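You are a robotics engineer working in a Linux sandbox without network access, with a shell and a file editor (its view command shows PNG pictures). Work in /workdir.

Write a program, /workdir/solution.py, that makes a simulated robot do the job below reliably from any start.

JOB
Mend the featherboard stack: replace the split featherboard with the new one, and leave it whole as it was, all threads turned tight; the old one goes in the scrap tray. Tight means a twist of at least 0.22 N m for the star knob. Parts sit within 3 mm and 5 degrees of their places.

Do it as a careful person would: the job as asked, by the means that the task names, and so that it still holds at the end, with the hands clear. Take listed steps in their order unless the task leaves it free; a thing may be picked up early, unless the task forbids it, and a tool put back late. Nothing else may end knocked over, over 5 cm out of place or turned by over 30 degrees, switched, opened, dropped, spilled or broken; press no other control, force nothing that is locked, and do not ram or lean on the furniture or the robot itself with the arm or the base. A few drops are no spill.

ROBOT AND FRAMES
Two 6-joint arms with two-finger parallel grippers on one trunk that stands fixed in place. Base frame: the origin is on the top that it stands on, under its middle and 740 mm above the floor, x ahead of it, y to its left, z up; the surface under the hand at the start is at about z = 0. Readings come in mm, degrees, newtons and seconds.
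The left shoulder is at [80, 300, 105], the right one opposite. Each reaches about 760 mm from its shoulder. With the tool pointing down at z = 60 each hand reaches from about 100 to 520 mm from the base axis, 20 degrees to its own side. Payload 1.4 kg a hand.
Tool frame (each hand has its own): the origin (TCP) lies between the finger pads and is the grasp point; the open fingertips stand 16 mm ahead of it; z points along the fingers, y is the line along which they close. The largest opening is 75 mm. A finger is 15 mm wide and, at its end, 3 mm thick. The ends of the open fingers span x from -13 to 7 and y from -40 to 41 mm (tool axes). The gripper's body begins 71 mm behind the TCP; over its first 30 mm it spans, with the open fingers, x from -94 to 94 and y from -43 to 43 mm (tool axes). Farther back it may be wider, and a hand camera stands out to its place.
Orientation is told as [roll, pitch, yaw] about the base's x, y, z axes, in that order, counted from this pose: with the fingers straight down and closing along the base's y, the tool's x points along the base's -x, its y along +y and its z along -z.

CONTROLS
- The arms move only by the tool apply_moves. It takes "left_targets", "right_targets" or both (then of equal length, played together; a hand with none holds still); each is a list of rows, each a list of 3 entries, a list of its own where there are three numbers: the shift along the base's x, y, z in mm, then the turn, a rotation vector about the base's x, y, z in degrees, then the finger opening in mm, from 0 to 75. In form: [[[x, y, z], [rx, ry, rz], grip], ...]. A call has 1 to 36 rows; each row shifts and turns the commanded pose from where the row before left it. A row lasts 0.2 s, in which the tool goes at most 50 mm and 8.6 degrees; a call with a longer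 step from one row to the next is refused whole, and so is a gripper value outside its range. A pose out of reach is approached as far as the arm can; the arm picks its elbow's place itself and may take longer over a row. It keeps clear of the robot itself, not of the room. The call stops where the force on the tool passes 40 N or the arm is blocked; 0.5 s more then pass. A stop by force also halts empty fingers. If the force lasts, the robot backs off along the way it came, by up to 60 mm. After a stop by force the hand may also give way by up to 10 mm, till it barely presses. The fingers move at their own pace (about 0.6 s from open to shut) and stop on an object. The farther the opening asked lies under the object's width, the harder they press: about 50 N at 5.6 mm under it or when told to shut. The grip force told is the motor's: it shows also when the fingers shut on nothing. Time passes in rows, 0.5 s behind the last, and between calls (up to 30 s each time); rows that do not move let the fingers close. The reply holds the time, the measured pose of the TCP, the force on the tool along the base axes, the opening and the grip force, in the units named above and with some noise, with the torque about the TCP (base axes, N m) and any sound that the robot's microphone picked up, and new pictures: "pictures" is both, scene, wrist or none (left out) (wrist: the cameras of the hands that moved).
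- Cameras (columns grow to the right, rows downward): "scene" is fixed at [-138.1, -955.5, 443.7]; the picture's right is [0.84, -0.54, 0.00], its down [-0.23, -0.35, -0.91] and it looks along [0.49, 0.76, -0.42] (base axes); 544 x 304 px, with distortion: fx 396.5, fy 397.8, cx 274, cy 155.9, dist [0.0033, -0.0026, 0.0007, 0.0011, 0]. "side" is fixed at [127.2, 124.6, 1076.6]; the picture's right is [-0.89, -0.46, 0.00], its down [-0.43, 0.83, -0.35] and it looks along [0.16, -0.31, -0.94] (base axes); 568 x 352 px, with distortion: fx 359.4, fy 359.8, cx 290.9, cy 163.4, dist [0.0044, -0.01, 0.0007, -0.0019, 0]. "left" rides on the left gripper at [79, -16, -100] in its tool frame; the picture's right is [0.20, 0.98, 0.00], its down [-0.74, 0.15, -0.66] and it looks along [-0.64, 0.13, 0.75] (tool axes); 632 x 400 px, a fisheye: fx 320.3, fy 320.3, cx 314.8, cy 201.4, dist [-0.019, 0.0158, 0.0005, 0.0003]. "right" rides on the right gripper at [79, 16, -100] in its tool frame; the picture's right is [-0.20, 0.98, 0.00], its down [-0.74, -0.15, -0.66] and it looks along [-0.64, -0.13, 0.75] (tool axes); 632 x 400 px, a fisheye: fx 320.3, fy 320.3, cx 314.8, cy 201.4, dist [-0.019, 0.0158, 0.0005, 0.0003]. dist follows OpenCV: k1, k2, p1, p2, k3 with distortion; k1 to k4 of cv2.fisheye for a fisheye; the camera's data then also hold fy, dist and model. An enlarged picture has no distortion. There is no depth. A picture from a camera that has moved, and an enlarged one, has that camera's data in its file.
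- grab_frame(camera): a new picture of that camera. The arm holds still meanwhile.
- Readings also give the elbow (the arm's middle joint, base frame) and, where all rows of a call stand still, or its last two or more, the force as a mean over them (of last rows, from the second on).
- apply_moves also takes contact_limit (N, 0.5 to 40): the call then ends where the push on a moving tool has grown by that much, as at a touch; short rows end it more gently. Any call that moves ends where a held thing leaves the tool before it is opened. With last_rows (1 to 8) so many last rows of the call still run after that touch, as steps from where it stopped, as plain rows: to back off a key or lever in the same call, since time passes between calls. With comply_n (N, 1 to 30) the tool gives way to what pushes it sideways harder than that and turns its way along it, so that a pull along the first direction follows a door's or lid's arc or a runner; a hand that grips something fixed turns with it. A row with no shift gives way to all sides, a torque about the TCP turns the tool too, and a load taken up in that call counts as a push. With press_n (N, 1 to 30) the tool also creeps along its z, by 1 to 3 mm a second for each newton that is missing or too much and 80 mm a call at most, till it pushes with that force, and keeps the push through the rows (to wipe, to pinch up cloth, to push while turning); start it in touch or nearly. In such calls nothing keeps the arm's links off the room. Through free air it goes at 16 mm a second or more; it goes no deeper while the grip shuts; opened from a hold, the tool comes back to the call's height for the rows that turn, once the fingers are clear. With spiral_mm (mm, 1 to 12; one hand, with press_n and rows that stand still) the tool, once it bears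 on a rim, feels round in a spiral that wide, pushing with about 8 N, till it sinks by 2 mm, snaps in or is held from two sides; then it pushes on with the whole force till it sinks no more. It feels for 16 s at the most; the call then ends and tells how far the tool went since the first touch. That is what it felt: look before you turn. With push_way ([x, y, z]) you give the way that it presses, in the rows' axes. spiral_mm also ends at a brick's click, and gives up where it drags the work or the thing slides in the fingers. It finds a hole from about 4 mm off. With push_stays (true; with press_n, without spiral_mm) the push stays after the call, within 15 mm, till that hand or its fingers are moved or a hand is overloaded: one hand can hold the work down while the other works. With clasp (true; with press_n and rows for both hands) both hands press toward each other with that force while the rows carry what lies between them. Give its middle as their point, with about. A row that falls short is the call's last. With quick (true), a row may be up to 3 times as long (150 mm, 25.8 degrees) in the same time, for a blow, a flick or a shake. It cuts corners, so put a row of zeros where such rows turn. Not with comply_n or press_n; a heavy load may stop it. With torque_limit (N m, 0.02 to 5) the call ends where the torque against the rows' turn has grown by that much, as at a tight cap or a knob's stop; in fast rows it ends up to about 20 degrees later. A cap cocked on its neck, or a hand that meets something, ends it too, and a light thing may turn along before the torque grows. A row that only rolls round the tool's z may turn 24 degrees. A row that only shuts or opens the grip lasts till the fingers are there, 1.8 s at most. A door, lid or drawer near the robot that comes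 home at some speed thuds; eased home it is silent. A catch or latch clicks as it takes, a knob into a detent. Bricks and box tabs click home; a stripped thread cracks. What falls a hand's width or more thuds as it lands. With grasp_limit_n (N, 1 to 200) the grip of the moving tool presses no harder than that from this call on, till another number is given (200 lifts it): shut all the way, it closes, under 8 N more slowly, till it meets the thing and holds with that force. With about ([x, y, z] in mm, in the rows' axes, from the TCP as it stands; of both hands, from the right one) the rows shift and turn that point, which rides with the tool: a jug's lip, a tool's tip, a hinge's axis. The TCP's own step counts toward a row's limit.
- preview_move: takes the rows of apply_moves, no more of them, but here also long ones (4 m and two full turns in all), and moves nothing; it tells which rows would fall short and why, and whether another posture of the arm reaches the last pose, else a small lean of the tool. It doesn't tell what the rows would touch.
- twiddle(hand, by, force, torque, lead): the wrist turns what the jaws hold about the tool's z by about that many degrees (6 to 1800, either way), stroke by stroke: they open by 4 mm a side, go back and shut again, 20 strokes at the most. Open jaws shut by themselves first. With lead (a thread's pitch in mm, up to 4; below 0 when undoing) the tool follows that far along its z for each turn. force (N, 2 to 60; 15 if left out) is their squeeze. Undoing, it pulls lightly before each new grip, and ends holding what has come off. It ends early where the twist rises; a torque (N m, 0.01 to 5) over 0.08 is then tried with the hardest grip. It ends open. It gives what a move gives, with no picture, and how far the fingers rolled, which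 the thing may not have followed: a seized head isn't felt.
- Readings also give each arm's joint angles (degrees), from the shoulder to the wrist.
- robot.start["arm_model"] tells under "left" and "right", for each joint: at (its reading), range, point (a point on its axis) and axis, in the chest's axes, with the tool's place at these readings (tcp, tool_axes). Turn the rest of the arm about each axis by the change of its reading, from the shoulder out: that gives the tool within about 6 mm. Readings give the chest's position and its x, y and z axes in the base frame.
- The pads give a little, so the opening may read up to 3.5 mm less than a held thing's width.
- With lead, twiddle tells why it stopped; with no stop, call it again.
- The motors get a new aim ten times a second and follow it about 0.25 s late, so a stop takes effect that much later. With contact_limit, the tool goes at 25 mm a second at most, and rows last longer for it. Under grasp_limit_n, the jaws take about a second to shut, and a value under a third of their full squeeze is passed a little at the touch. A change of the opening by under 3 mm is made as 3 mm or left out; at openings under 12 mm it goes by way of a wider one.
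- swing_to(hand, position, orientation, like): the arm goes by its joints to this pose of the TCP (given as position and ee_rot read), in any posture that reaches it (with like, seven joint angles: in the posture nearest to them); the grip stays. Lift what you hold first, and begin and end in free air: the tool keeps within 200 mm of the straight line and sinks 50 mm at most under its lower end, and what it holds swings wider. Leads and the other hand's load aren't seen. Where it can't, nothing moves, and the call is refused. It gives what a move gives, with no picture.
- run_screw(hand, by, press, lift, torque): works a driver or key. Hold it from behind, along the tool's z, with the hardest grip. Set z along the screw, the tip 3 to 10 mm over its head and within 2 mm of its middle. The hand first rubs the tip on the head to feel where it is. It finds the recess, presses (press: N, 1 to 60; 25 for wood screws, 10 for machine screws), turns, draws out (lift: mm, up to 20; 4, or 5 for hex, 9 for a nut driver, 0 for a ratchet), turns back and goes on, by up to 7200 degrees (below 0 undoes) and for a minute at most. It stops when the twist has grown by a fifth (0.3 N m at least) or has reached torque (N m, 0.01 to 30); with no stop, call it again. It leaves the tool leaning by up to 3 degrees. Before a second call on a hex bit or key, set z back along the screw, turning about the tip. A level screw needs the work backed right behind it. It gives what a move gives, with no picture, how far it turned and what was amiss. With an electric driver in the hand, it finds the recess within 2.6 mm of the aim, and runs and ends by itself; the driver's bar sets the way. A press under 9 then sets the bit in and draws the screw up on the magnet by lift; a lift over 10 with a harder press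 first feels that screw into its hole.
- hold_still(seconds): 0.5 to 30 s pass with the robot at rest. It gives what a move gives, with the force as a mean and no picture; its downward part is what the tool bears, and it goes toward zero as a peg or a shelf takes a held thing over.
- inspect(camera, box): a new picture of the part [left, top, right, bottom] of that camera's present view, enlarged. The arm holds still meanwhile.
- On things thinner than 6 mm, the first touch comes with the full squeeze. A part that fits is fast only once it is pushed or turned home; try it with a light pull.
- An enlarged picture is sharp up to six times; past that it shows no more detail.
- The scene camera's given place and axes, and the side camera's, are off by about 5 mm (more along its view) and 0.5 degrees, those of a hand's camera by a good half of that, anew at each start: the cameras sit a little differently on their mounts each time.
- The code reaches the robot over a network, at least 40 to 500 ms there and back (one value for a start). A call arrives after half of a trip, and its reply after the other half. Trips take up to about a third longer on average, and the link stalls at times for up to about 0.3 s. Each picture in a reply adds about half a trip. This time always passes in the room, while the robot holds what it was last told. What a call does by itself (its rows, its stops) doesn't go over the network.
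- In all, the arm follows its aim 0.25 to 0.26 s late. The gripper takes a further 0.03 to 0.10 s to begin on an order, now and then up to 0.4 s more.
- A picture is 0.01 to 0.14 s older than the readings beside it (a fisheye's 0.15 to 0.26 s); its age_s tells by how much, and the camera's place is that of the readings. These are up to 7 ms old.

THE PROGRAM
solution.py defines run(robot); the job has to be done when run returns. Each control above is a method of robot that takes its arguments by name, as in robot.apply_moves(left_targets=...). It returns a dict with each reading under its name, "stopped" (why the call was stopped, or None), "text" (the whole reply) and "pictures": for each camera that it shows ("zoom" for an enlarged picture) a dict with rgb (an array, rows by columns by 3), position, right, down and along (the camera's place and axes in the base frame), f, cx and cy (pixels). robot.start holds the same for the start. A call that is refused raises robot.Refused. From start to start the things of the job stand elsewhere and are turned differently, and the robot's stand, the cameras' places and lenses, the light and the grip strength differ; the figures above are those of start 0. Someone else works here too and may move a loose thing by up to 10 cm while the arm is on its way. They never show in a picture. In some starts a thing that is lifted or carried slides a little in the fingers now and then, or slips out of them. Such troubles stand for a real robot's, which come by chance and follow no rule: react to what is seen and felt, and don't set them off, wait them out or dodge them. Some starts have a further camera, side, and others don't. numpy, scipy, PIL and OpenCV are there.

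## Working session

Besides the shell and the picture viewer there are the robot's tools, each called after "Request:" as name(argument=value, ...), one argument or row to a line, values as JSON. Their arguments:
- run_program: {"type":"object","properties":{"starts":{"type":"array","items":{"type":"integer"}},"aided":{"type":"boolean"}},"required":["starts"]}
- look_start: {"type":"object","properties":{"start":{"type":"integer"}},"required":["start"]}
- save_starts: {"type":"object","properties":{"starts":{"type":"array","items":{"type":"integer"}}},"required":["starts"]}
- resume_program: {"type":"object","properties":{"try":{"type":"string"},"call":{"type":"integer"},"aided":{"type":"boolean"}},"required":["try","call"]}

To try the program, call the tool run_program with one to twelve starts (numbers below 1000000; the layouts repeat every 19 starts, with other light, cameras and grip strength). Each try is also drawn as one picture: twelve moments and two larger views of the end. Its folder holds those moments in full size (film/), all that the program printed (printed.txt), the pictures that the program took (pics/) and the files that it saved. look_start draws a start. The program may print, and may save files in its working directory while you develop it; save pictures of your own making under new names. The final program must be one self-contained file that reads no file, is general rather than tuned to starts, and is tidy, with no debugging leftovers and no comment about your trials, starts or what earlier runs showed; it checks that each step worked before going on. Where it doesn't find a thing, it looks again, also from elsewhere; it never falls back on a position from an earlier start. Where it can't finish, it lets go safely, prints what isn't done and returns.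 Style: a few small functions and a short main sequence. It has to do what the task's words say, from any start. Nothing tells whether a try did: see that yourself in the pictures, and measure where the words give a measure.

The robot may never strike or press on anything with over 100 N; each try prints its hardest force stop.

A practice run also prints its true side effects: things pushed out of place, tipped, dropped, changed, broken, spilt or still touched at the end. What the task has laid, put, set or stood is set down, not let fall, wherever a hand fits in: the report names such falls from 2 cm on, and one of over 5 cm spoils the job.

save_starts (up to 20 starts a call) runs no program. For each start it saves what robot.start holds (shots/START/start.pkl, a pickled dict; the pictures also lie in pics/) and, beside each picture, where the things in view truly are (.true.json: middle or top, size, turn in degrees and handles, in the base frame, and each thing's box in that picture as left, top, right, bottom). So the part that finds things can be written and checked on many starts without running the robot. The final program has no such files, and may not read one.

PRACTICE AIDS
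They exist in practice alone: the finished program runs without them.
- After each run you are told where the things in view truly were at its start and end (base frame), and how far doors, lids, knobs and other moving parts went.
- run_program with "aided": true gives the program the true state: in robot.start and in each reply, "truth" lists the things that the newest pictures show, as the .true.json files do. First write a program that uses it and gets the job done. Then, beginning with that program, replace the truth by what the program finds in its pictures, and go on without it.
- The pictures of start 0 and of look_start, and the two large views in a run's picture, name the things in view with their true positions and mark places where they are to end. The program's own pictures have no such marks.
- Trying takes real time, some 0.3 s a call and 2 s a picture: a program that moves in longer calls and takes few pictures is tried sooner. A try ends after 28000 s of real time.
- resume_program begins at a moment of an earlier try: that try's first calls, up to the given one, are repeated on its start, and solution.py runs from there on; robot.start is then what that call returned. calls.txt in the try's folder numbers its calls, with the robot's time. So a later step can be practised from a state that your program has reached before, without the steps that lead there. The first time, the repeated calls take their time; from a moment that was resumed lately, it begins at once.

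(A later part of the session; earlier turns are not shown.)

```bash
cd /workdir && cat mk.sh && wc -l src/*.py && cat src/c_job.py
```

```text
#!/bin/bash
cd /workdir/src; cat "$@" > ../solution.py; python3 -m py_compile ../solution.py
   669 src/a_core.py
   609 src/b_find.py
   516 src/c_job.py
    26 src/x0.py
    45 src/x1.py
    14 src/x10.py
    25 src/x11.py
    20 src/x12.py
    36 src/x13.py
    22 src/x14.py
    10 src/x15.py
    36 src/x16.py
    10 src/x17.py
    28 src/x2.py
    24 src/x3.py
    43 src/x4.py
    16 src/x5.py
    19 src/x6.py
    45 src/x7.py
    24 src/x8.py
    33 src/x9.py
    44 src/y_drop.py
   138 src/z_dbg.py
  2452 total


# ---------------------------------------------------------------- handling

SLIDING = np.array([1, 1, 2, 1.5, 1, 0.7])  # the slack of a part anywhere on the studs


def jogged(part, T):
    """Poses near T to which the part may have turned, each with its slack."""
    turns = [(0, 0, 0), (0, 8, 0), (0, -8, 0)] + [(0, 0, 20), (0, 0, -20)] * isinstance(part, Knob)
    return [(T @ nudge(np.r_[0, 0, 0, angles], part.heart), ASKEW) for angles in turns]


def expect(bench, arm, part):
    shot = bench.look(arm, subject=part)
    if part.missed and not (part.loose() and identify(bench, [shot], part, jogged(part, part.T))):
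        raise Trouble(f'the {part.name} is not where it should be')


def holds(arm):
    return arm.grip == 0 and arm.width > 3


def expect_grip(arm, part, grasp):
    if not -grasp.give < arm.width - grasp.width < 4:
        raise Trouble(f'the jaws missed the {part.name}')


def hold(arm, part, grasps):
    """Note the part as held in the nearest of these grasps; the jaws have centred it and squared it up."""
    T, spins = inv(arm.pose()) @ part.T, isinstance(part, Knob)
    ideal = min((inv(grasp.T) for grasp in grasps), key=lambda ideal: norm(gap(T, ideal)[3:]))
    part.T = nudge(gap(T, ideal) * (1, 0, 1, 0, 1, spins), ideal[:3, 3]) @ ideal
    slanting = abs(ideal[2, 2]) < 0.99
    part.slack, part.holder = HELD + (slanting, 0, 2 * slanting, 0, slanting, 4 * spins), arm


def watch(bench, arm, part):
    """Look with a part in the hand, and find it anew between the fingers if it has slid."""
    if not holds(arm):
        raise Trouble(f'the {part.name} slipped out')
    before, slack = part.T, part.slack
    shot = bench.look(arm, subject=part)
    if not part.seen() or norm(gap(part.T, before)[:3]) > 1.5:
        identify(bench, [shot], part, jogged(part, before))
        part.slack = slack


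def let_go(arm, part, T, slack):
    """Ease off, open the jaws and draw back from the part."""
    here = arm.pose()
    part.lay(T, slack)
    arm.play(arm.rows([here], 6) + arm.rest() + arm.rest(part.width + 16))
    arm.go(backed(here, 35), speed=12)


def lift(bench, arm, part):
    """Raise the gripped part straight up till it is clear of all round it; square it first if it is cocked on the studs."""
    start, square = arm.pose(), at_height(part.seat, part.place()[2, 3])
    if np.abs(gap(part.place(), square)[[0, 1, 5]]).max() < 4 and 3 < tilt_of(part.place()) < 15:
        start = square @ inv(part.T)
    top = at_height(start, max(start[2, 3], *aloft(bench, arm, [start])))
    arm.play(arm.rows([start, top], 8) + arm.rest())
    if top[2, 3] - arm.pose()[2, 3] > 14 and holds(arm):
        let_go(arm, part, part.place(), ABOUT_LEVEL)
        raise Trouble(f'the {part.name} is caught on something')
    watch(bench, arm, part)


def pick(bench, arm, part, grasp):
    """Close in on the part step by step, looking each time; then take it and lift it."""
    part.width = grasp.width
    part.failed.append(part.T @ grasp.T)
    arm.rest(grasp.opening)
    travel(bench, arm, backed(part.T @ grasp.T, 42))
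    for distance in (24, 8):
        expect(bench, arm, part)
        arm.settle(backed(part.T @ grasp.T, distance), 1.0, 4)
    expect(bench, arm, part)
    arm.play(arm.rows([part.T @ grasp.T], 4) + arm.rest() + arm.rest(0))
    expect_grip(arm, part, grasp)
    hold(arm, part, [grasp])
    lift(bench, arm, part)
    part.failed.clear()


def set_down(bench, arm, part, T):
    """Lower the held part toward a pose till it bears, let go of it and see how it lies."""
    watch(bench, arm, part)
    arm.go(raised(T, 16) @ inv(part.T), speed=10)
    arm.play(arm.rows([raised(T, -5) @ inv(part.T)], 4) + arm.rest())
    if not holds(arm):
        raise Trouble(f'the {part.name} slipped out')
    let_go(arm, part, pose(gap(part.place(), T)[:3] * (1, 1, 0)) @ T, LYING)
    bench.look(arm, subject=part)
    if part.missed:
        locate(bench, part, part.T)


def park(bench, arm, part, near=None):
    """Put the held part down on a free spot."""
    T = parking(bench, arm, part, inv(part.T), part.home if near is None else near)
    if T is None:
        raise Trouble(f'there is no room on the table for the {part.name}')
    bring(bench, arm, part, raised(T, 25))
    set_down(bench, arm, part, T)


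def scrap(bench, arm, part):
    """Lay the held part in the middle of the tray."""
    def middle():
        rest = min(part.stages, key=lambda rest: lean(rest @ inv(part.T)))
        ways = [bench.tray.T @ pose((0, 0, TRAY_FLOOR), yaw) @ pose((-part.middle[0], 0, 0)) @ rest for yaw in (0, 180)]
        return max(ways, key=lambda T: min(reach(arm, T @ inv(part.T)), 12) - abs(wrap(yaw_of(T) - yaw_of(part.place()))) / 90)

    bring(bench, arm, part, raised(middle(), 38))
    bench.look(arm, None)
    if not bench.tray.seen():
        find(bench, bench.tray, bench.tray.T)
    bring(bench, arm, part, raised(middle(), 38))
    set_down(bench, arm, part, middle())


def slip_over(bench, arm, part, goal):
    """Bring the held part's holes over the tips of the studs, trying round about where it bears on them."""
    bring(bench, arm, part, at_height(goal, STUD_TOP + 10))
    watch(bench, arm, part)
    for k, offset in enumerate(np.r_[circle(0, 2), circle(1.5, 6), circle(0, 1), circle(3, 10)]):
        over = pose(offset) @ at_height(goal, STUD_TOP)
        arm.go(raised(over, 5) @ inv(part.T), speed=8)
        if k % 2 == 0:
            watch(bench, arm, part)
        arm.settle(raised(over, 3) @ inv(part.T), 0.7, 4)
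        arm.push(raised(over, -8) @ inv(part.T), speed=3)
        if not holds(arm):
            raise Trouble(f'the {part.name} slipped out')
        if part.place()[2, 3] < STUD_TOP - 3.5:
            return
    raise Trouble(f'the {part.name} does not go over the studs')


def on_studs(bench, arm, part, heights, rolls=(0,)):
    """Look whether the part is on the studs at about one of these heights; note if it is on its seat."""
    turns, slack = ([(0, 0, a) for a in (0, 20, -20)], THREADED) if isinstance(part, Knob) else ([(a, 0, 0) for a in rolls], SLIDING)
    tries = [(at_height(part.seat, z) @ pose(axes=turn(a)), slack) for z in heights for a in turns]
    if not identify(bench, [bench.look(arm, subject=part)], part, tries):
        return False
    if slack is SLIDING:
        holes = carry(inv(part.seat) @ part.T, [(0, y, 0) for y in STUDS]) - [(0, y, 0) for y in STUDS]
        part.lay(*((part.seat, SEATED) if np.abs(holes).max() < 2.4 else (part.T, LYING)))
    return True


def stack(bench, arm, part):
    """Lead the held part down the studs, stir it past their shoulders and press it on its seat."""
    slip_over(bench, arm, part, part.seat)
    shoulders = at_height(part.seat, SHOULDER - 6) @ inv(part.T)
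    stirred = [pose(offset) @ shoulders for offset in circle(5, 8)]
    arm.push(shoulders, *stirred, stirred[0], shoulders)
    for press in (5, 12):
        arm.push(raised(part.seat, -press) @ inv(part.T))
        if part.place()[2, 3] < part.seat[2, 3] + 2:
            break
    let_go(arm, part, part.seat, SEATED)
    if not on_studs(bench, arm, part, [part.seat[2, 3]]):
        raise Trouble(f'the {part.name} is not on its seat')


# ---------------------------------------------------------------- the knobs

PITCH = 1.25
TIGHT = 0.55  # N m as read, which leaves a margin for the wrist's own friction


def turn_rows(arm, knob, yaw, rise=0.0, spin=8):
    """Rows that turn the jaws about the knob's stud to a yaw, counted from the arm's bearing."""
    level = knob.T[2, 3] + knob.usual[0].T[2, 3] + rise
    return arm.rows([hand_pose((*knob.seat[:2, 3], level), arm.bearing(knob.seat) + yaw)], 25, spin) + arm.rest()


def grip_knob(arm, knob, yaw):
    arm.play(turn_rows(arm, knob, yaw, spin=16), quick=True)
    arm.learn_aim()
    arm.play(turn_rows(arm, knob, yaw) + arm.rest(0))
    expect_grip(arm, knob, knob.usual[0])


def hover_over(bench, arm, knob, yaw):
    knob.width = knob.usual[0].width
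    arm.rest(knob.width + 18)
    travel(bench, arm, hand_pose(knob.T[:3, 3] + (0, 0, 55), arm.bearing(knob.seat) + yaw))
    bench.look(arm)


def comes_off(arm, knob, yaw):
    """Pull lightly at the gripped knob; if it rises, note it as held."""
    level = arm.pose()[2, 3]
    arm.play(turn_rows(arm, knob, yaw, 11))
    if arm.pose()[2, 3] < level + 5.5:
        return False
    knob.T = raised(knob.T, arm.pose()[2, 3] - level)
    hold(arm, knob, knob.usual)
    return True


def unscrew(bench, arm, knob):
    """Undo a knob by half turns till a light pull lifts it."""
    hover_over(bench, arm, knob, -90)
    for _ in range(30):
        grip_knob(arm, knob, -90)
        knob.T = at_height(knob.T, min(knob.T[2, 3] + PITCH / 2, STUD_TOP - 6))
        arm.play(turn_rows(arm, knob, 90, spin=16), quick=True)
        if comes_off(arm, knob, 90):
            return lift(bench, arm, knob)
        arm.play(turn_rows(arm, knob, 90) + arm.rest(knob.width + 18))
    raise Trouble('a star knob does not come off')


def tighten(arm, knob):
    """Turn the gripped knob on in small steps, as far as the wrist can; tell whether it has come tight."""
    yaw = wrap(hand_angles(arm.pose())[0] - arm.bearing(knob.seat))
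    while arm.twist < TIGHT and yaw > -86:
        yaw -= 4
        arm.play(turn_rows(arm, knob, yaw))
    return arm.twist >= TIGHT


def run_down(bench, arm, knob):
    """Turn the gripped knob on by half turns till it is tight, and see how far down it is."""
    for stroke in range(30):
        arm.play(turn_rows(arm, knob, 90, -4))
        arm.play(turn_rows(arm, knob, -90, -4), torque_limit=0.2)
        if tighten(arm, knob):
            break
        if stroke == 2 and comes_off(arm, knob, -90):
            raise Trouble('a star knob has not taken its thread')
        knob.T = at_height(knob.T, np.clip(knob.T[2, 3] - PITCH / 2, knob.seat[2, 3], STUD_TOP - 7))
        arm.play(turn_rows(arm, knob, -90) + arm.rest(knob.width + 18))
        grip_knob(arm, knob, 90)
    else:
        raise Trouble('a star knob does not come tight')
    let_go(arm, knob, knob.T, THREADED)
    if not on_studs(bench, arm, knob, [knob.seat[2, 3]]) or knob.T[2, 3] > knob.seat[2, 3] + 4:
        raise Trouble('a star knob is not down on its seat')
    knob.slack = SEATED


def screw_on(bench, arm, knob):
    """Set the held knob on its stud and run it down."""
    goal = knob.seat @ pose(yaw=arm.bearing(knob.seat) + 90 - hand_angles(inv(knob.T))[0])
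    slip_over(bench, arm, knob, goal)
    knob.lay(at_height(goal, arm.pose()[2, 3] - knob.usual[0].T[2, 3]), THREADED)
    run_down(bench, arm, knob)


def retighten(bench, arm, knob):
    try:
        hover_over(bench, arm, knob, 90)
        grip_knob(arm, knob, 90)
        run_down(bench, arm, knob)
    except Trouble:
        knob.lay(None, LYING)
        move(bench, knob, screw_on, seated)


# ---------------------------------------------------------------- parts that lie badly

def park_and_check(bench, arm, part, near):
    """Park a part that may topple, and see from two sides how it lies, unless it stands too tall to be looked down on."""
    park(bench, arm, part, near)
    if part.centre()[2] < 40 and arm is bench.worker:
        locate(bench, part, part.T)


def regrasp(bench, arm, part):
    """Take the part in any way that there is, and put it down more upright or more in the open."""
    near = part.T
    for grasps in [grasps_toward(part, rest) for rest in part.stages] + [part.pinches()]:
        grasp = best_grasp(bench, arm, part, grasps)
        if grasp and parking(bench, arm, part, grasp.T, near) is not None:
            pick(bench, arm, part, grasp)
            park_and_check(bench, arm, part, near)
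            return True
    return False


def ways_out(bench, arm, part):
    """Shifts that take the part into the open, the best first; one that stands on edge is toppled face up."""
    def worth(step):
        firm, loose = ((relief.above(points + np.linspace(0.1, 1, 10)[:, None, None] * step) < -1.5).mean(1).max() for relief in obstacles)
        cramped = sum((relief.above(points + step) < -1).mean() for relief in poor_places)
        off_reach = max(abs(norm((part.centre() + step)[:2] - arm.foot()) - 280) - 60, 0)
        across = unit(step) @ part.T[:3, 2] * (abs(part.T[2, 2]) < 0.6 and not isinstance(part, Knob))
        toppling = 4 * abs(across) - across * isinstance(part, Board)
        return toppling - 15 * firm ** 0.5 - 2 * loose ** 0.5 - 4 * cramped - off_reach / 60 - norm(step) / 300 + RANDOM.normal(0, 0.1)

    others, points = bench.standing(part), carry(part.T, part.points)
    obstacles = [Relief(bodies(t for t in others if (t in bench.parts and t.loose()) == loose)) for loose in (False, True)]
    for relief in obstacles:
        relief.heights = minimum_filter(relief.heights, 7)  # what the part only grazes will guide it
    poor_places = Relief(bodies(others), 30), Relief([STATION_AREA]), Relief(part.shunned)
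    return sorted(np.vstack([circle(length, 24) for length in (45, 75, 110, 150, 200)]), key=worth, reverse=True)


def pointing_at(tips):
    """Poses of the shut hand, upright and leaning, with its fingertips at a point."""
    leans = [(0, 0), *circle(28, 8)[:, :2], *circle(54, 8)[:, :2]]
    return [backed(hand_pose(tips, yaw, pitch, roll), TIP) for yaw in range(0, 360, 20) for pitch, roll in leans]


def on_top(part, step):
    """Hand poses just over the part's top, low down since a part that leans would wedge; and how far to sink."""
    heart, offsets = carry(part.T, part.heart), np.r_[circle(0, 1), circle(part.size / 8, 8)]
    eye = heart + 900 * UPRIGHT
    rays = unit(heart + offsets - eye)
    tops = eye + rays * np.minimum(cast([(solid, pose(-eye) @ part.T) for solid in part.solids], rays)[0], 2000)[:, None]
    return pointing_at(tops[np.argmin(np.abs(tops[:, 2]) + norm(offsets, axis=1) / 5)] + 2 * UPRIGHT), 12


def from_behind(part, step):
    """Hand poses from which to push the part by a step, and how far to sink."""
    heart, own = carry(part.T, part.heart), Relief(bodies([part]), 2)
    rear = ((carry(part.T, part.corners) - heart) @ unit(step)).min()
    return [H for H in pointing_at(heart + (rear - 11) * unit(step)) if headroom(own, H, 0) > 0.5], 3


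def plan_drag(bench, arm, part):
    """The best touch, how far to sink from it, and the step; a part that stays propped up is pushed every other time."""
    def free(H, step):
        way = [pose(share * step) @ H for share in np.linspace(1, 0, 6)]
        return all(headroom(ground, T, 0) > 0.5 for T in way) and arm.room(way[0]) > 2

    ground = Relief(bodies(bench.standing(part)), 1)
    means = (from_behind, on_top) if part.slack is ABOUT_LEVEL and len(part.failed) % 2 else (on_top, from_behind)
    for touches, step in product(means, ways_out(bench, arm, part)[:40]):
        hands, sink = touches(part, step)
        touch = best_grasp(bench, arm, part, [Grasp(inv(part.T) @ H, 0, 0) for H in hands if free(H, step)])
        if touch:
            return touch.T, sink, pose(step)
    raise Trouble(f'the {part.name} is out of reach')


def drag(bench, arm, part):
    """Shift the part along the table with the shut fingertips."""
    G, sink, step = plan_drag(bench, arm, part)
    part.failed.append(part.T @ G)
    part.shunned += [carry(T, part.corners) for T in (part.T, step @ part.T)]
    arm.rest(0)
    travel(bench, arm, raised(part.T @ G, 25))
    expect(bench, arm, part)
    arm.settle(raised(part.T @ G, 6), 1.5, 3)
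    H = raised(part.T @ G, -sink)
    arm.play(arm.rows([H, step @ H, step @ raised(H, 40)], 6) + arm.rest() + arm.rest(40))
    locate(bench, part, step @ part.T)


def hand_over(bench, part):
    """Have the other arm bring the part nearer."""
    helper, near = bench.helper, part.T
    call_helper(bench)
    if not search(bench, helper, part, near):
        raise Trouble(f'the {helper.side} arm does not see the {part.name}')
    if not regrasp(bench, helper, part):
        drag(bench, helper, part)
    retire(bench, helper)
    find(bench, part, part.T)


def take(bench, part):
    """Get the part into the working hand in a usual grasp: off its thread, or from however it lies."""
    arm = bench.worker
    if part.slack is THREADED:
        return unscrew(bench, arm, part)
    for _ in range(5):
        grasp = best_grasp(bench, arm, part, usual_at(part, part.T))
        if grasp:
            return pick(bench, arm, part, grasp)
        if norm(part.T[:2, 3] - arm.foot()) > 400 and carry(inv(arm.base), part.T[:3, 3])[1] > -60:
            hand_over(bench, part)
        elif not regrasp(bench, arm, part):
            drag(bench, arm, part)
    raise Trouble(f'the {part.name} cannot be taken up')


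def locate(bench, part, near):
    """Find a part that may have gone astray, and then any other that was missed at its place and is not under it."""
    arm = bench.worker
    part.lay(None, LYING)
    if bench.helper.awake:
        retire(bench, bench.helper)
    if apart(near, part.seat) < 40:
        travel(bench, arm, hand_pose((*part.seat[:2, 3], 125), arm.bearing(part.seat) + 70))
        on_studs(bench, arm, part, np.arange(part.seat[2, 3], STUD_TOP + 4, 7), (0, 6, -6))
    if part.T is None:
        find(bench, part, near)
    cover = Relief(bodies([part]), 10)
    for other in bench.parts:
        if other.missed and other.loose() and other is not bench.split and cover.above(carry(other.T, other.points)).min() > -1:
            find(bench, other, other.T)


def back_off(arm):
    """Open the jaws a little and draw the hand out of whatever it has got into."""
    here = arm.pose()
    arm.play(arm.rows([here]) + arm.rest(max(arm.width + 10, 30)))
    if here[2, 3] < 120:
        arm.play(arm.rows([backed(here, 25)], 8) + arm.rest())
        arm.go(at_height(arm.pose(), max(arm.pose()[2, 3], 110)), speed=12)


def recover(bench, part, near):
    """After a mishap, put down what is still held, or else get the hands clear and find out where the part is."""
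    arm = part.holder
    if arm and holds(arm):
        lift(bench, arm, part)
        return park_and_check(bench, arm, part, part.home)
    part.lay(None, LYING)
    for arm in bench.arms():
        back_off(arm)
    locate(bench, part, near)


# ---------------------------------------------------------------- the job

def aside(bench, part):
    clear = Relief(bodies(bench.standing(part)), 16).above(carry(part.T, part.points)).min() > -1
    return part.slack is LYING and part.bottom() < 4 and clear


def scrapped(bench, part):
    return (np.abs(carry(inv(bench.tray.T) @ part.T, part.corners)) < (60, 98, 25)).all()


def seated(bench, part):
    return part.slack is SEATED


def move(bench, part, deliver, done):
    """Take a part and deliver it, starting over from where it is after each mishap."""
    near, lost = part.seat, part.T is None
    for _ in range(12):
        try:
            if lost:
                recover(bench, part, near)
            if not done(bench, part):
                near = part.T
                take(bench, part)
                deliver(bench, bench.worker, part)
            if done(bench, part):
                return
            part.shunned += bodies([part])
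            lost = False
        except Trouble as trouble:
            print(f'Trying again: {trouble}.')
            near, lost = near if part.T is None else part.place(), True
    raise Trouble(f'the {part.name} could not be put in its place')


def take_apart(bench, parts):
    """Undo the knobs and lay them and these parts on the table, from the top down."""
    for knob in bench.knobs:
        knob.slack = THREADED
    for part in bench.knobs + parts[::-1]:
        move(bench, part, park, aside)
        checkpoint(bench, part.name)


def build_up(bench, parts):
    """Stack these parts and tighten both knobs; tell whether the stack is as low as it was."""
    for part in parts:
        move(bench, part, stack, seated)
        checkpoint(bench, part.name)
    for knob in bench.knobs:
        move(bench, knob, screw_on, seated)
        checkpoint(bench, 'knob')
    retighten(bench, bench.worker, bench.knobs[0])
    return all(knob.T[2, 3] < knob.seat[2, 3] + 1.3 for knob in bench.knobs)


def mend(bench):
    upper = [bench.spacer, bench.red, bench.bar]
    survey(bench)
    plan_parking(bench, upper + bench.knobs[::-1])
    checkpoint(bench, 'survey')
    take_apart(bench, upper)
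    move(bench, bench.split, scrap, scrapped)
    checkpoint(bench, 'apart')
    if not build_up(bench, [bench.new] + upper):
        take_apart(bench, upper)
        if not build_up(bench, upper):
            raise Trouble('the knobs are tight, but stand higher than before')


def clear_hands(bench):
    """Set down whatever is still held, right where it is, and move the hands away."""
    for arm in bench.arms():
        for part in bench.held(arm):
            drop = Relief(bodies(bench.standing())).above(carry(part.place(), part.points)).min()
            arm.play(arm.rows([raised(arm.pose(), -drop - 3)], 4) + arm.rest())
            part.lay(part.place(), ABOUT_LEVEL)
        with suppress(Trouble):
            back_off(arm)
            retire(bench, arm)


def run(robot):
    bench = Bench(robot)
    try:
        mend(bench)
        print('The stack is mended and the split featherboard is in the scrap tray.')
    except Trouble as trouble:
        print(f'Not done: {trouble}.')
        for part in bench.parts:
            if part.T is None or not (scrapped if part is bench.split and bench.tray.T is not None else seated)(bench, part):
                print(f'The {part.name} is not in its place.')
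    clear_hands(bench)
```

```bash
cd /workdir && sed -n 1,345p src/a_core.py
```

```text
"""Mend the featherboard stack: swap the split featherboard for the new one.

All planning is in the station's frame: the origin is on the table midway between the two studs,
x points to the fence, y along it, z up.  The arms' readings are off by degrees, so each hand
camera matches the edges of a model of the station and its parts, and a Kalman filter turns
these matches into joint offsets.
"""
from collections import namedtuple
from contextlib import suppress
from copy import copy
from functools import lru_cache
from itertools import product

import cv2
import numpy as np
from scipy.linalg import block_diag
from scipy.ndimage import maximum_filter, maximum_filter1d, minimum_filter
from scipy.spatial import ConvexHull
from scipy.spatial.transform import Rotation


class Trouble(Exception):
    """A step that could not be finished."""


# ---------------------------------------------------------------- poses (mm, degrees)

DOWN = np.diag([-1.0, 1.0, -1.0])
inv = np.linalg.inv
norm = np.linalg.norm
RANDOM = np.random.default_rng(0)


def unit(v):
    return v / (norm(v, axis=-1, keepdims=True) + 1e-12)


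def turn(vector):
    return cv2.Rodrigues(np.radians(np.asarray(vector, float)))[0]


def pose(position=(0, 0, 0), yaw=0.0, axes=None):
    T = np.eye(4)
    T[:3, :3] = turn([0, 0, yaw]) if axes is None else axes
    T[:3, 3] = position
    return T


def hand_pose(position, yaw=0.0, pitch=0.0, roll=0.0):
    return pose(position, axes=turn([0, 0, yaw]) @ turn([0, pitch, 0]) @ turn([roll, 0, 0]) @ DOWN)


def hand_angles(T):
    """Yaw, pitch and roll of a hand."""
    return Rotation.from_matrix(T[:3, :3] @ DOWN).as_euler('xyz', degrees=True)[::-1]


def carry(T, points):
    return np.asarray(points, float) @ T[:3, :3].T + T[:3, 3]


def nudge(step, about=(0, 0, 0)):
    """The motion that shifts by step[:3] and turns by step[3:] about a point."""
    R = turn(step[3:])
    return pose(about - R @ about + step[:3], axes=R)


def gap(A, B):
    """Shift and turn that lead from pose B to pose A."""
    return np.r_[A[:3, 3] - B[:3, 3], Rotation.from_matrix(A[:3, :3] @ B[:3, :3].T).as_rotvec(degrees=True)]


def raised(T, by):
    return pose((0, 0, by)) @ T


def at_height(T, z):
    return raised(T, z - T[2, 3])


def backed(T, by):
    return T @ pose((0, 0, -by))


def apart(A, B):
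    return norm((A - B)[:2, 3])


def yaw_of(T):
    return np.degrees(np.arctan2(T[1, 0], T[0, 0]))


def tilt_of(T):
    return np.degrees(np.arccos(np.clip(T[2, 2], -1, 1)))


def wrap(angle):
    return (angle + 180) % 360 - 180


def circle(radius, count):
    angles = np.arange(count) * 2 * np.pi / count
    return radius * np.c_[np.cos(angles), np.sin(angles), 0 * angles]


# ---------------------------------------------------------------- shapes

COLOURS = dict(table=(185, 180, 170), insert=(62, 62, 68), red=(160, 42, 40), black=(28, 28, 30),
               blue=(50, 80, 122), wood=(200, 165, 125), old=(100, 76, 54), metal=(140, 140, 142),
               yellow=(190, 140, 20), fence=(150, 119, 86), finger=(45, 45, 45), hole=(30, 20, 16))
DARK = ('black', 'finger', 'red', 'old', 'blue', 'insert')


class Solid:
    """A convex body: its face planes, and points with directions along its edges."""

    def __init__(self, corners, colour, step=3.0):
        self.corners = corners = np.asarray(corners, float)
        self.colour, self.centre = colour, corners.mean(0)
        self.radius = norm(corners - self.centre, axis=1).max()
        hull = ConvexHull(corners)
        self.planes = np.unique(hull.equations.round(5) + 0.0, axis=0)
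        points, ways = [], []
        for i, face in enumerate(hull.simplices):
            for k, j in enumerate(hull.neighbors[i]):
                a, b = corners[np.delete(face, k)]
                if j > i and hull.equations[i, :3] @ hull.equations[j, :3] < 0.9999 and norm(b - a) > 0.5:
                    n = max(1, round(norm(b - a) / step))
                    points += [a + (b - a) * (t + 0.5) / n for t in range(n)]
                    ways += [unit(b - a)] * n
        self.points, self.ways = np.array(points), np.array(ways)


def skin(corners, count):
    """Points spread evenly over the convex hull of the corners, and its normals there."""
    hull = ConvexHull(corners)
    triangles = corners[hull.simplices]
    area = norm(np.cross(triangles[:, 1] - triangles[:, 0], triangles[:, 2] - triangles[:, 0]), axis=1).cumsum()
    k = np.searchsorted(area, (np.arange(count) + 0.5) / count * area[-1])
    return np.einsum('ni,nij->nj', RANDOM.dirichlet((1, 1, 1), count), triangles[k]), hull.equations[k, :3]


def prism(outline, z0, z1, colour, step=3.0):
    return Solid([(x, y, z) for x, y in outline for z in (z0, z1)], colour, step)


def block(x0, x1, y0, y1, z0, z1, colour, step=3.0):
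    return prism([(x0, y0), (x1, y0), (x1, y1), (x0, y1)], z0, z1, colour, step)


def disc(x, y, radius, z0, z1, colour, sides=16):
    return prism(circle(radius / np.cos(np.pi / sides), sides)[:, :2] + (x, y), z0, z1, colour)


STUDS = (-40, 40)
STUD_TOP = 75.0
SHOULDER = 55.0  # the height at which the studs' threads meet their thicker shanks
HOLE = 4.75
FENCE = 95.6
TRAY_FLOOR = 4.0
TIP = 18.5  # how far ahead of the tool's origin the fingers touch


def holes(top):
    return [disc(0, y, HOLE, top - 1, top + 0.05, 'hole') for y in STUDS]


def board_shape(colour):
    comb = [(12, -65), (38, -46.8), (38, 65.3), (12, 46)]
    return [block(-20, 12, -65, 65, 0, 14, colour), prism(comb, 0, 14, colour)] + holes(14)


def strip_shape(width, length, height, colour):
    return [block(-width / 2, width / 2, -length / 2, length / 2, 0, height, colour)] + holes(height)


def knob_shape():
    quarter = [(19.9, 2.3), (18.4, 4.4), (13, 7.5)]
    lobes = [(sx * k * x, sy * k * y, z) for x, y in quarter for sx in (-1, 1) for sy in (-1, 1)
             for k, z in ((0.8, 13.1), (1, 14.6), (1, 25), (0.92, 27))]
    return [Solid(carry(pose(yaw=a), lobes), 'black') for a in (30, 90, 150)] + [disc(0, 0, 9.2, 0, 16, 'black', 12)]


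def station_shape():
    fence = [block(FENCE, 115, 26.3 * s, 400 * s, 0, 61, 'fence', 6) for s in (-1, 1)]
    fence.append(block(114, 122, -26.3, 26.3, 0, 61, 'metal', 100))
    studs = [disc(0, y, 3.85, 5, STUD_TOP - 0.5, 'metal', 12) for y in STUDS]
    return [block(28.9, 95.7, -110.1, 110.1, -1, 0.1, 'insert'), disc(71, 0, 21, -1, 0.2, 'red', 32),
            disc(71, 0, 10.9, -1, 0.3, 'black', 20), block(-20.2, 20, -87.5, 87.5, 0, 6, 'metal')] + fence + studs


def tray_shape():
    def ring(inset, z):
        x, y = 62.5 - inset, 100 - inset
        half = [(x, 11 - y), (x, y - 11), (x - 11, y), (11 - x, y)]
        return [(s * a, s * b, z) for s in (1, -1) for a, b in half]

    rings = np.array([ring(0, 31.2), ring(3, 31.2), ring(5, 0), ring(8, 0)])
    walls = [Solid(np.r_[rings[:, k], rings[:, k - 1]], 'yellow', 5) for k in range(8)]
    return walls + [Solid(ring(6, 0) + ring(6, TRAY_FLOOR), 'yellow', 500)]


def finger_shape(opening, margin=0.0):
    """Both fingers in the tool's frame, from their cross-sections: z, far x, inner y, outer y."""
    cuts = [(16 + 2 * margin, -5, -0.35, 2.65), (-9.8, -27.2, 0.25, 7.1), (-52.9, -67.2, 3.4, 25.2)]
    if margin:
        cuts.append((-66, -67.2, 3.4, 25.2))
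    rings = [[(x, y + opening / 2, z) for x in (far - margin, 6.7 + margin) for y in (inner - margin, outer + margin)]
             for z, far, inner, outer in cuts]
    return [Solid(np.array(a + b) * (1, side, 1), 'finger', 1.5) for side in (-1, 1) for a, b in zip(rings, rings[1:])]


PALM = block(-80, 12, -95, 95, -100, -59, 'finger', 10)  # what the gripper's body may hide from its camera


@lru_cache
def hand_points(opening):
    """Points all over the hand, in the tool's frame: the fingers and their heels, the body, the wrist and the camera."""
    heels = [(-94, 7, side * (opening / 2 + 2), side * (opening / 2 + 26), -72, -51.5) for side in (-1, 1)]
    rest = [(-94, 25, -45, 45, -100, -58), (-35, 35, -35, 35, -200, -100), (25, 100, -38, 38, -125, -90)]
    solids = finger_shape(opening) + [block(*sides, 'finger', 8) for sides in heels + rest]
    return np.vstack([points for s in solids for points in (s.corners, s.points, skin(s.corners, 150)[0])]) + (0, 0, TIP - 16)


FIXED = np.zeros(6)
SEATED = np.array([0.7, 0.7, 0, 0, 0, 0.7])
THREADED = np.array([0.2, 0.2, 2, 0, 0, 12])
LYING = np.array([4, 4, 0, 0, 0, 4])
HELD = np.array([1, 0.7, 0, 0, 0, 0.5])
ABOUT_LEVEL = np.array([4, 4, 2, 1, 1, 4])
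ASKEW = np.array([4, 4, 4, 5, 5, 5])


class Thing:
    """A shape at a pose: in the station's frame, or in the tool's while an arm holds it.

    slack tells how far it may be from that pose, as shifts and turns in that frame's axes.
    rests are the poses in which it can lie on a table; twins are the turns after which it looks the same."""

    def __init__(self, name, solids, T=None, slack=FIXED, holder=None, ups=((0, 0, 1),), twins=((0, 0, 0),)):
        self.name, self.solids, self.T, self.slack, self.holder = name, solids, T, slack, holder
        self.colour = solids[0].colour
        self.corners = np.vstack([s.corners for s in solids])
        self.points = np.vstack([s.points for s in solids])
        self.low, self.high = self.corners.min(0), self.corners.max(0)
        self.middle, self.size = (self.low + self.high) / 2, norm(self.high - self.low)
        self.rests = [self.resting(unit(np.array(up, float))) for up in ups]
        self.twins = [nudge(np.r_[0, 0, 0, twin], self.middle) for twin in twins]
        self.match, self.edges, self.missed, self.least_match = 0.0, 0, False, 0.42

    def resting(self, up):
        axis = unit(np.cross(up, (0, 0, 1))) if up[:2].round(6).any() else np.array([1, 0, 0])
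        return pose((0, 0, -(self.corners @ up).min()), axes=turn(axis * np.degrees(np.arccos(up[2]))))

    def place(self):
        return self.holder.pose() @ self.T if self.holder else self.T

    def centre(self):
        return carry(self.place(), self.middle)

    def bottom(self):
        return carry(self.place(), self.corners)[:, 2].min()

    def lay(self, T, slack):
        self.T, self.slack, self.holder, self.missed = T, slack, None, False

    def loose(self):
        return self.holder is None and self.slack[0] > 2

    def seen(self):
        return self.edges >= 15 and self.match > 0.58

    def texture(self, shot):
        """From -1 to 1, how far the pattern on the thing bears its pose out."""
        return 0.0

    def frozen(self):
        still = copy(self)
        still.lay(self.place(), FIXED)
        return still


# ---------------------------------------------------------------- matching shapes to pictures

class View:
    """A picture with its lens."""

    def __init__(self, picture):
        self.image = picture['rgb'].astype(np.float32)
        self.f, self.centre = picture['f'], np.array([picture['cx'], picture['cy']])
        self.fisheye = picture['dist'] if picture.get('model') == 'fisheye' else None

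    def project(self, P):
        if self.fisheye is None:
            return P[:, :2] / np.maximum(P[:, 2:], 1e-3) * self.f + self.centre
        r = np.hypot(P[:, 0], P[:, 1]) + 1e-9
        angle = np.arctan2(r, P[:, 2])
        bent = angle * np.polyval([*self.fisheye[::-1], 1], angle ** 2)
        return P[:, :2] * (bent / r)[:, None] * self.f + self.centre

    def rays(self, pixels):
        """The directions that these pixels of a fisheye picture look in."""
        off = (pixels - self.centre) / self.f
        angle = norm(off, axis=1) + 1e-9
        return np.c_[off * (np.sin(angle) / angle)[:, None], np.cos(angle)]

    def shows(self, P):
        size = np.array(self.image.shape[1::-1])
        pixel = self.project(P)
        return (P[:, 2] > 15) & (pixel > 4).all(1) & (pixel < size - 5).all(1) & (norm(pixel - size / 2, axis=1) < 0.56 * size[0])

    def sample(self, pixels):
        if pixels.size == 0:
            return np.zeros((*pixels.shape[:-1], 3))
        return cv2.remap(self.image, pixels.astype(np.float32), None, cv2.INTER_LINEAR, borderMode=cv2.BORDER_REPLICATE)


Shot = namedtuple('Shot', 'arm view screens')  # a picture, the arm that took it, and what may hide things in it


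def cast(scene, rays):
    """For rays from the camera: the distance to the first solid hit, its index (or -1) and the face's normal."""
    depth, hit, normal = np.full(len(rays), np.inf), np.full(len(rays), -1), np.zeros((len(rays), 3))
    for i, (solid, T) in enumerate(scene):
        centre, normals = carry(T, solid.centre), solid.planes[:, :3] @ T[:3, :3].T
        near = np.flatnonzero((rays @ centre) ** 2 > centre @ centre - solid.radius ** 2)
        slope = rays[near] @ normals.T + 1e-12
        reach = (normals @ T[:3, 3] - solid.planes[:, 3]) / slope
        entries = np.where(slope < 0, reach, -np.inf)
        entry = entries.max(1)
        first = (entry < np.where(slope > 0, reach, np.inf).min(1)) & (entry > 0) & (entry < depth[near])
        depth[near[first]], hit[near[first]], normal[near[first]] = entry[first], i, normals[entries[first].argmax(1)]
    return depth, hit, normal


class Edges:
    """The edge points of things that a camera should see, with the contrast expected across each."""

    def __init__(self, view, camera, things, screens=()):
        bodies = [(thing, inv(camera) @ thing.place()) for thing in [*things, *screens]]
        scene = [(solid, T) for thing, T in bodies for solid in thing.solids]
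        owners = np.array([k for k, thing in enumerate(things) for _ in thing.solids])
        drawn = scene[:len(owners)]
        P = np.vstack([carry(T, solid.points) for solid, T in drawn])
        way = np.vstack([solid.ways @ T[:3, :3].T for solid, T in drawn])
```

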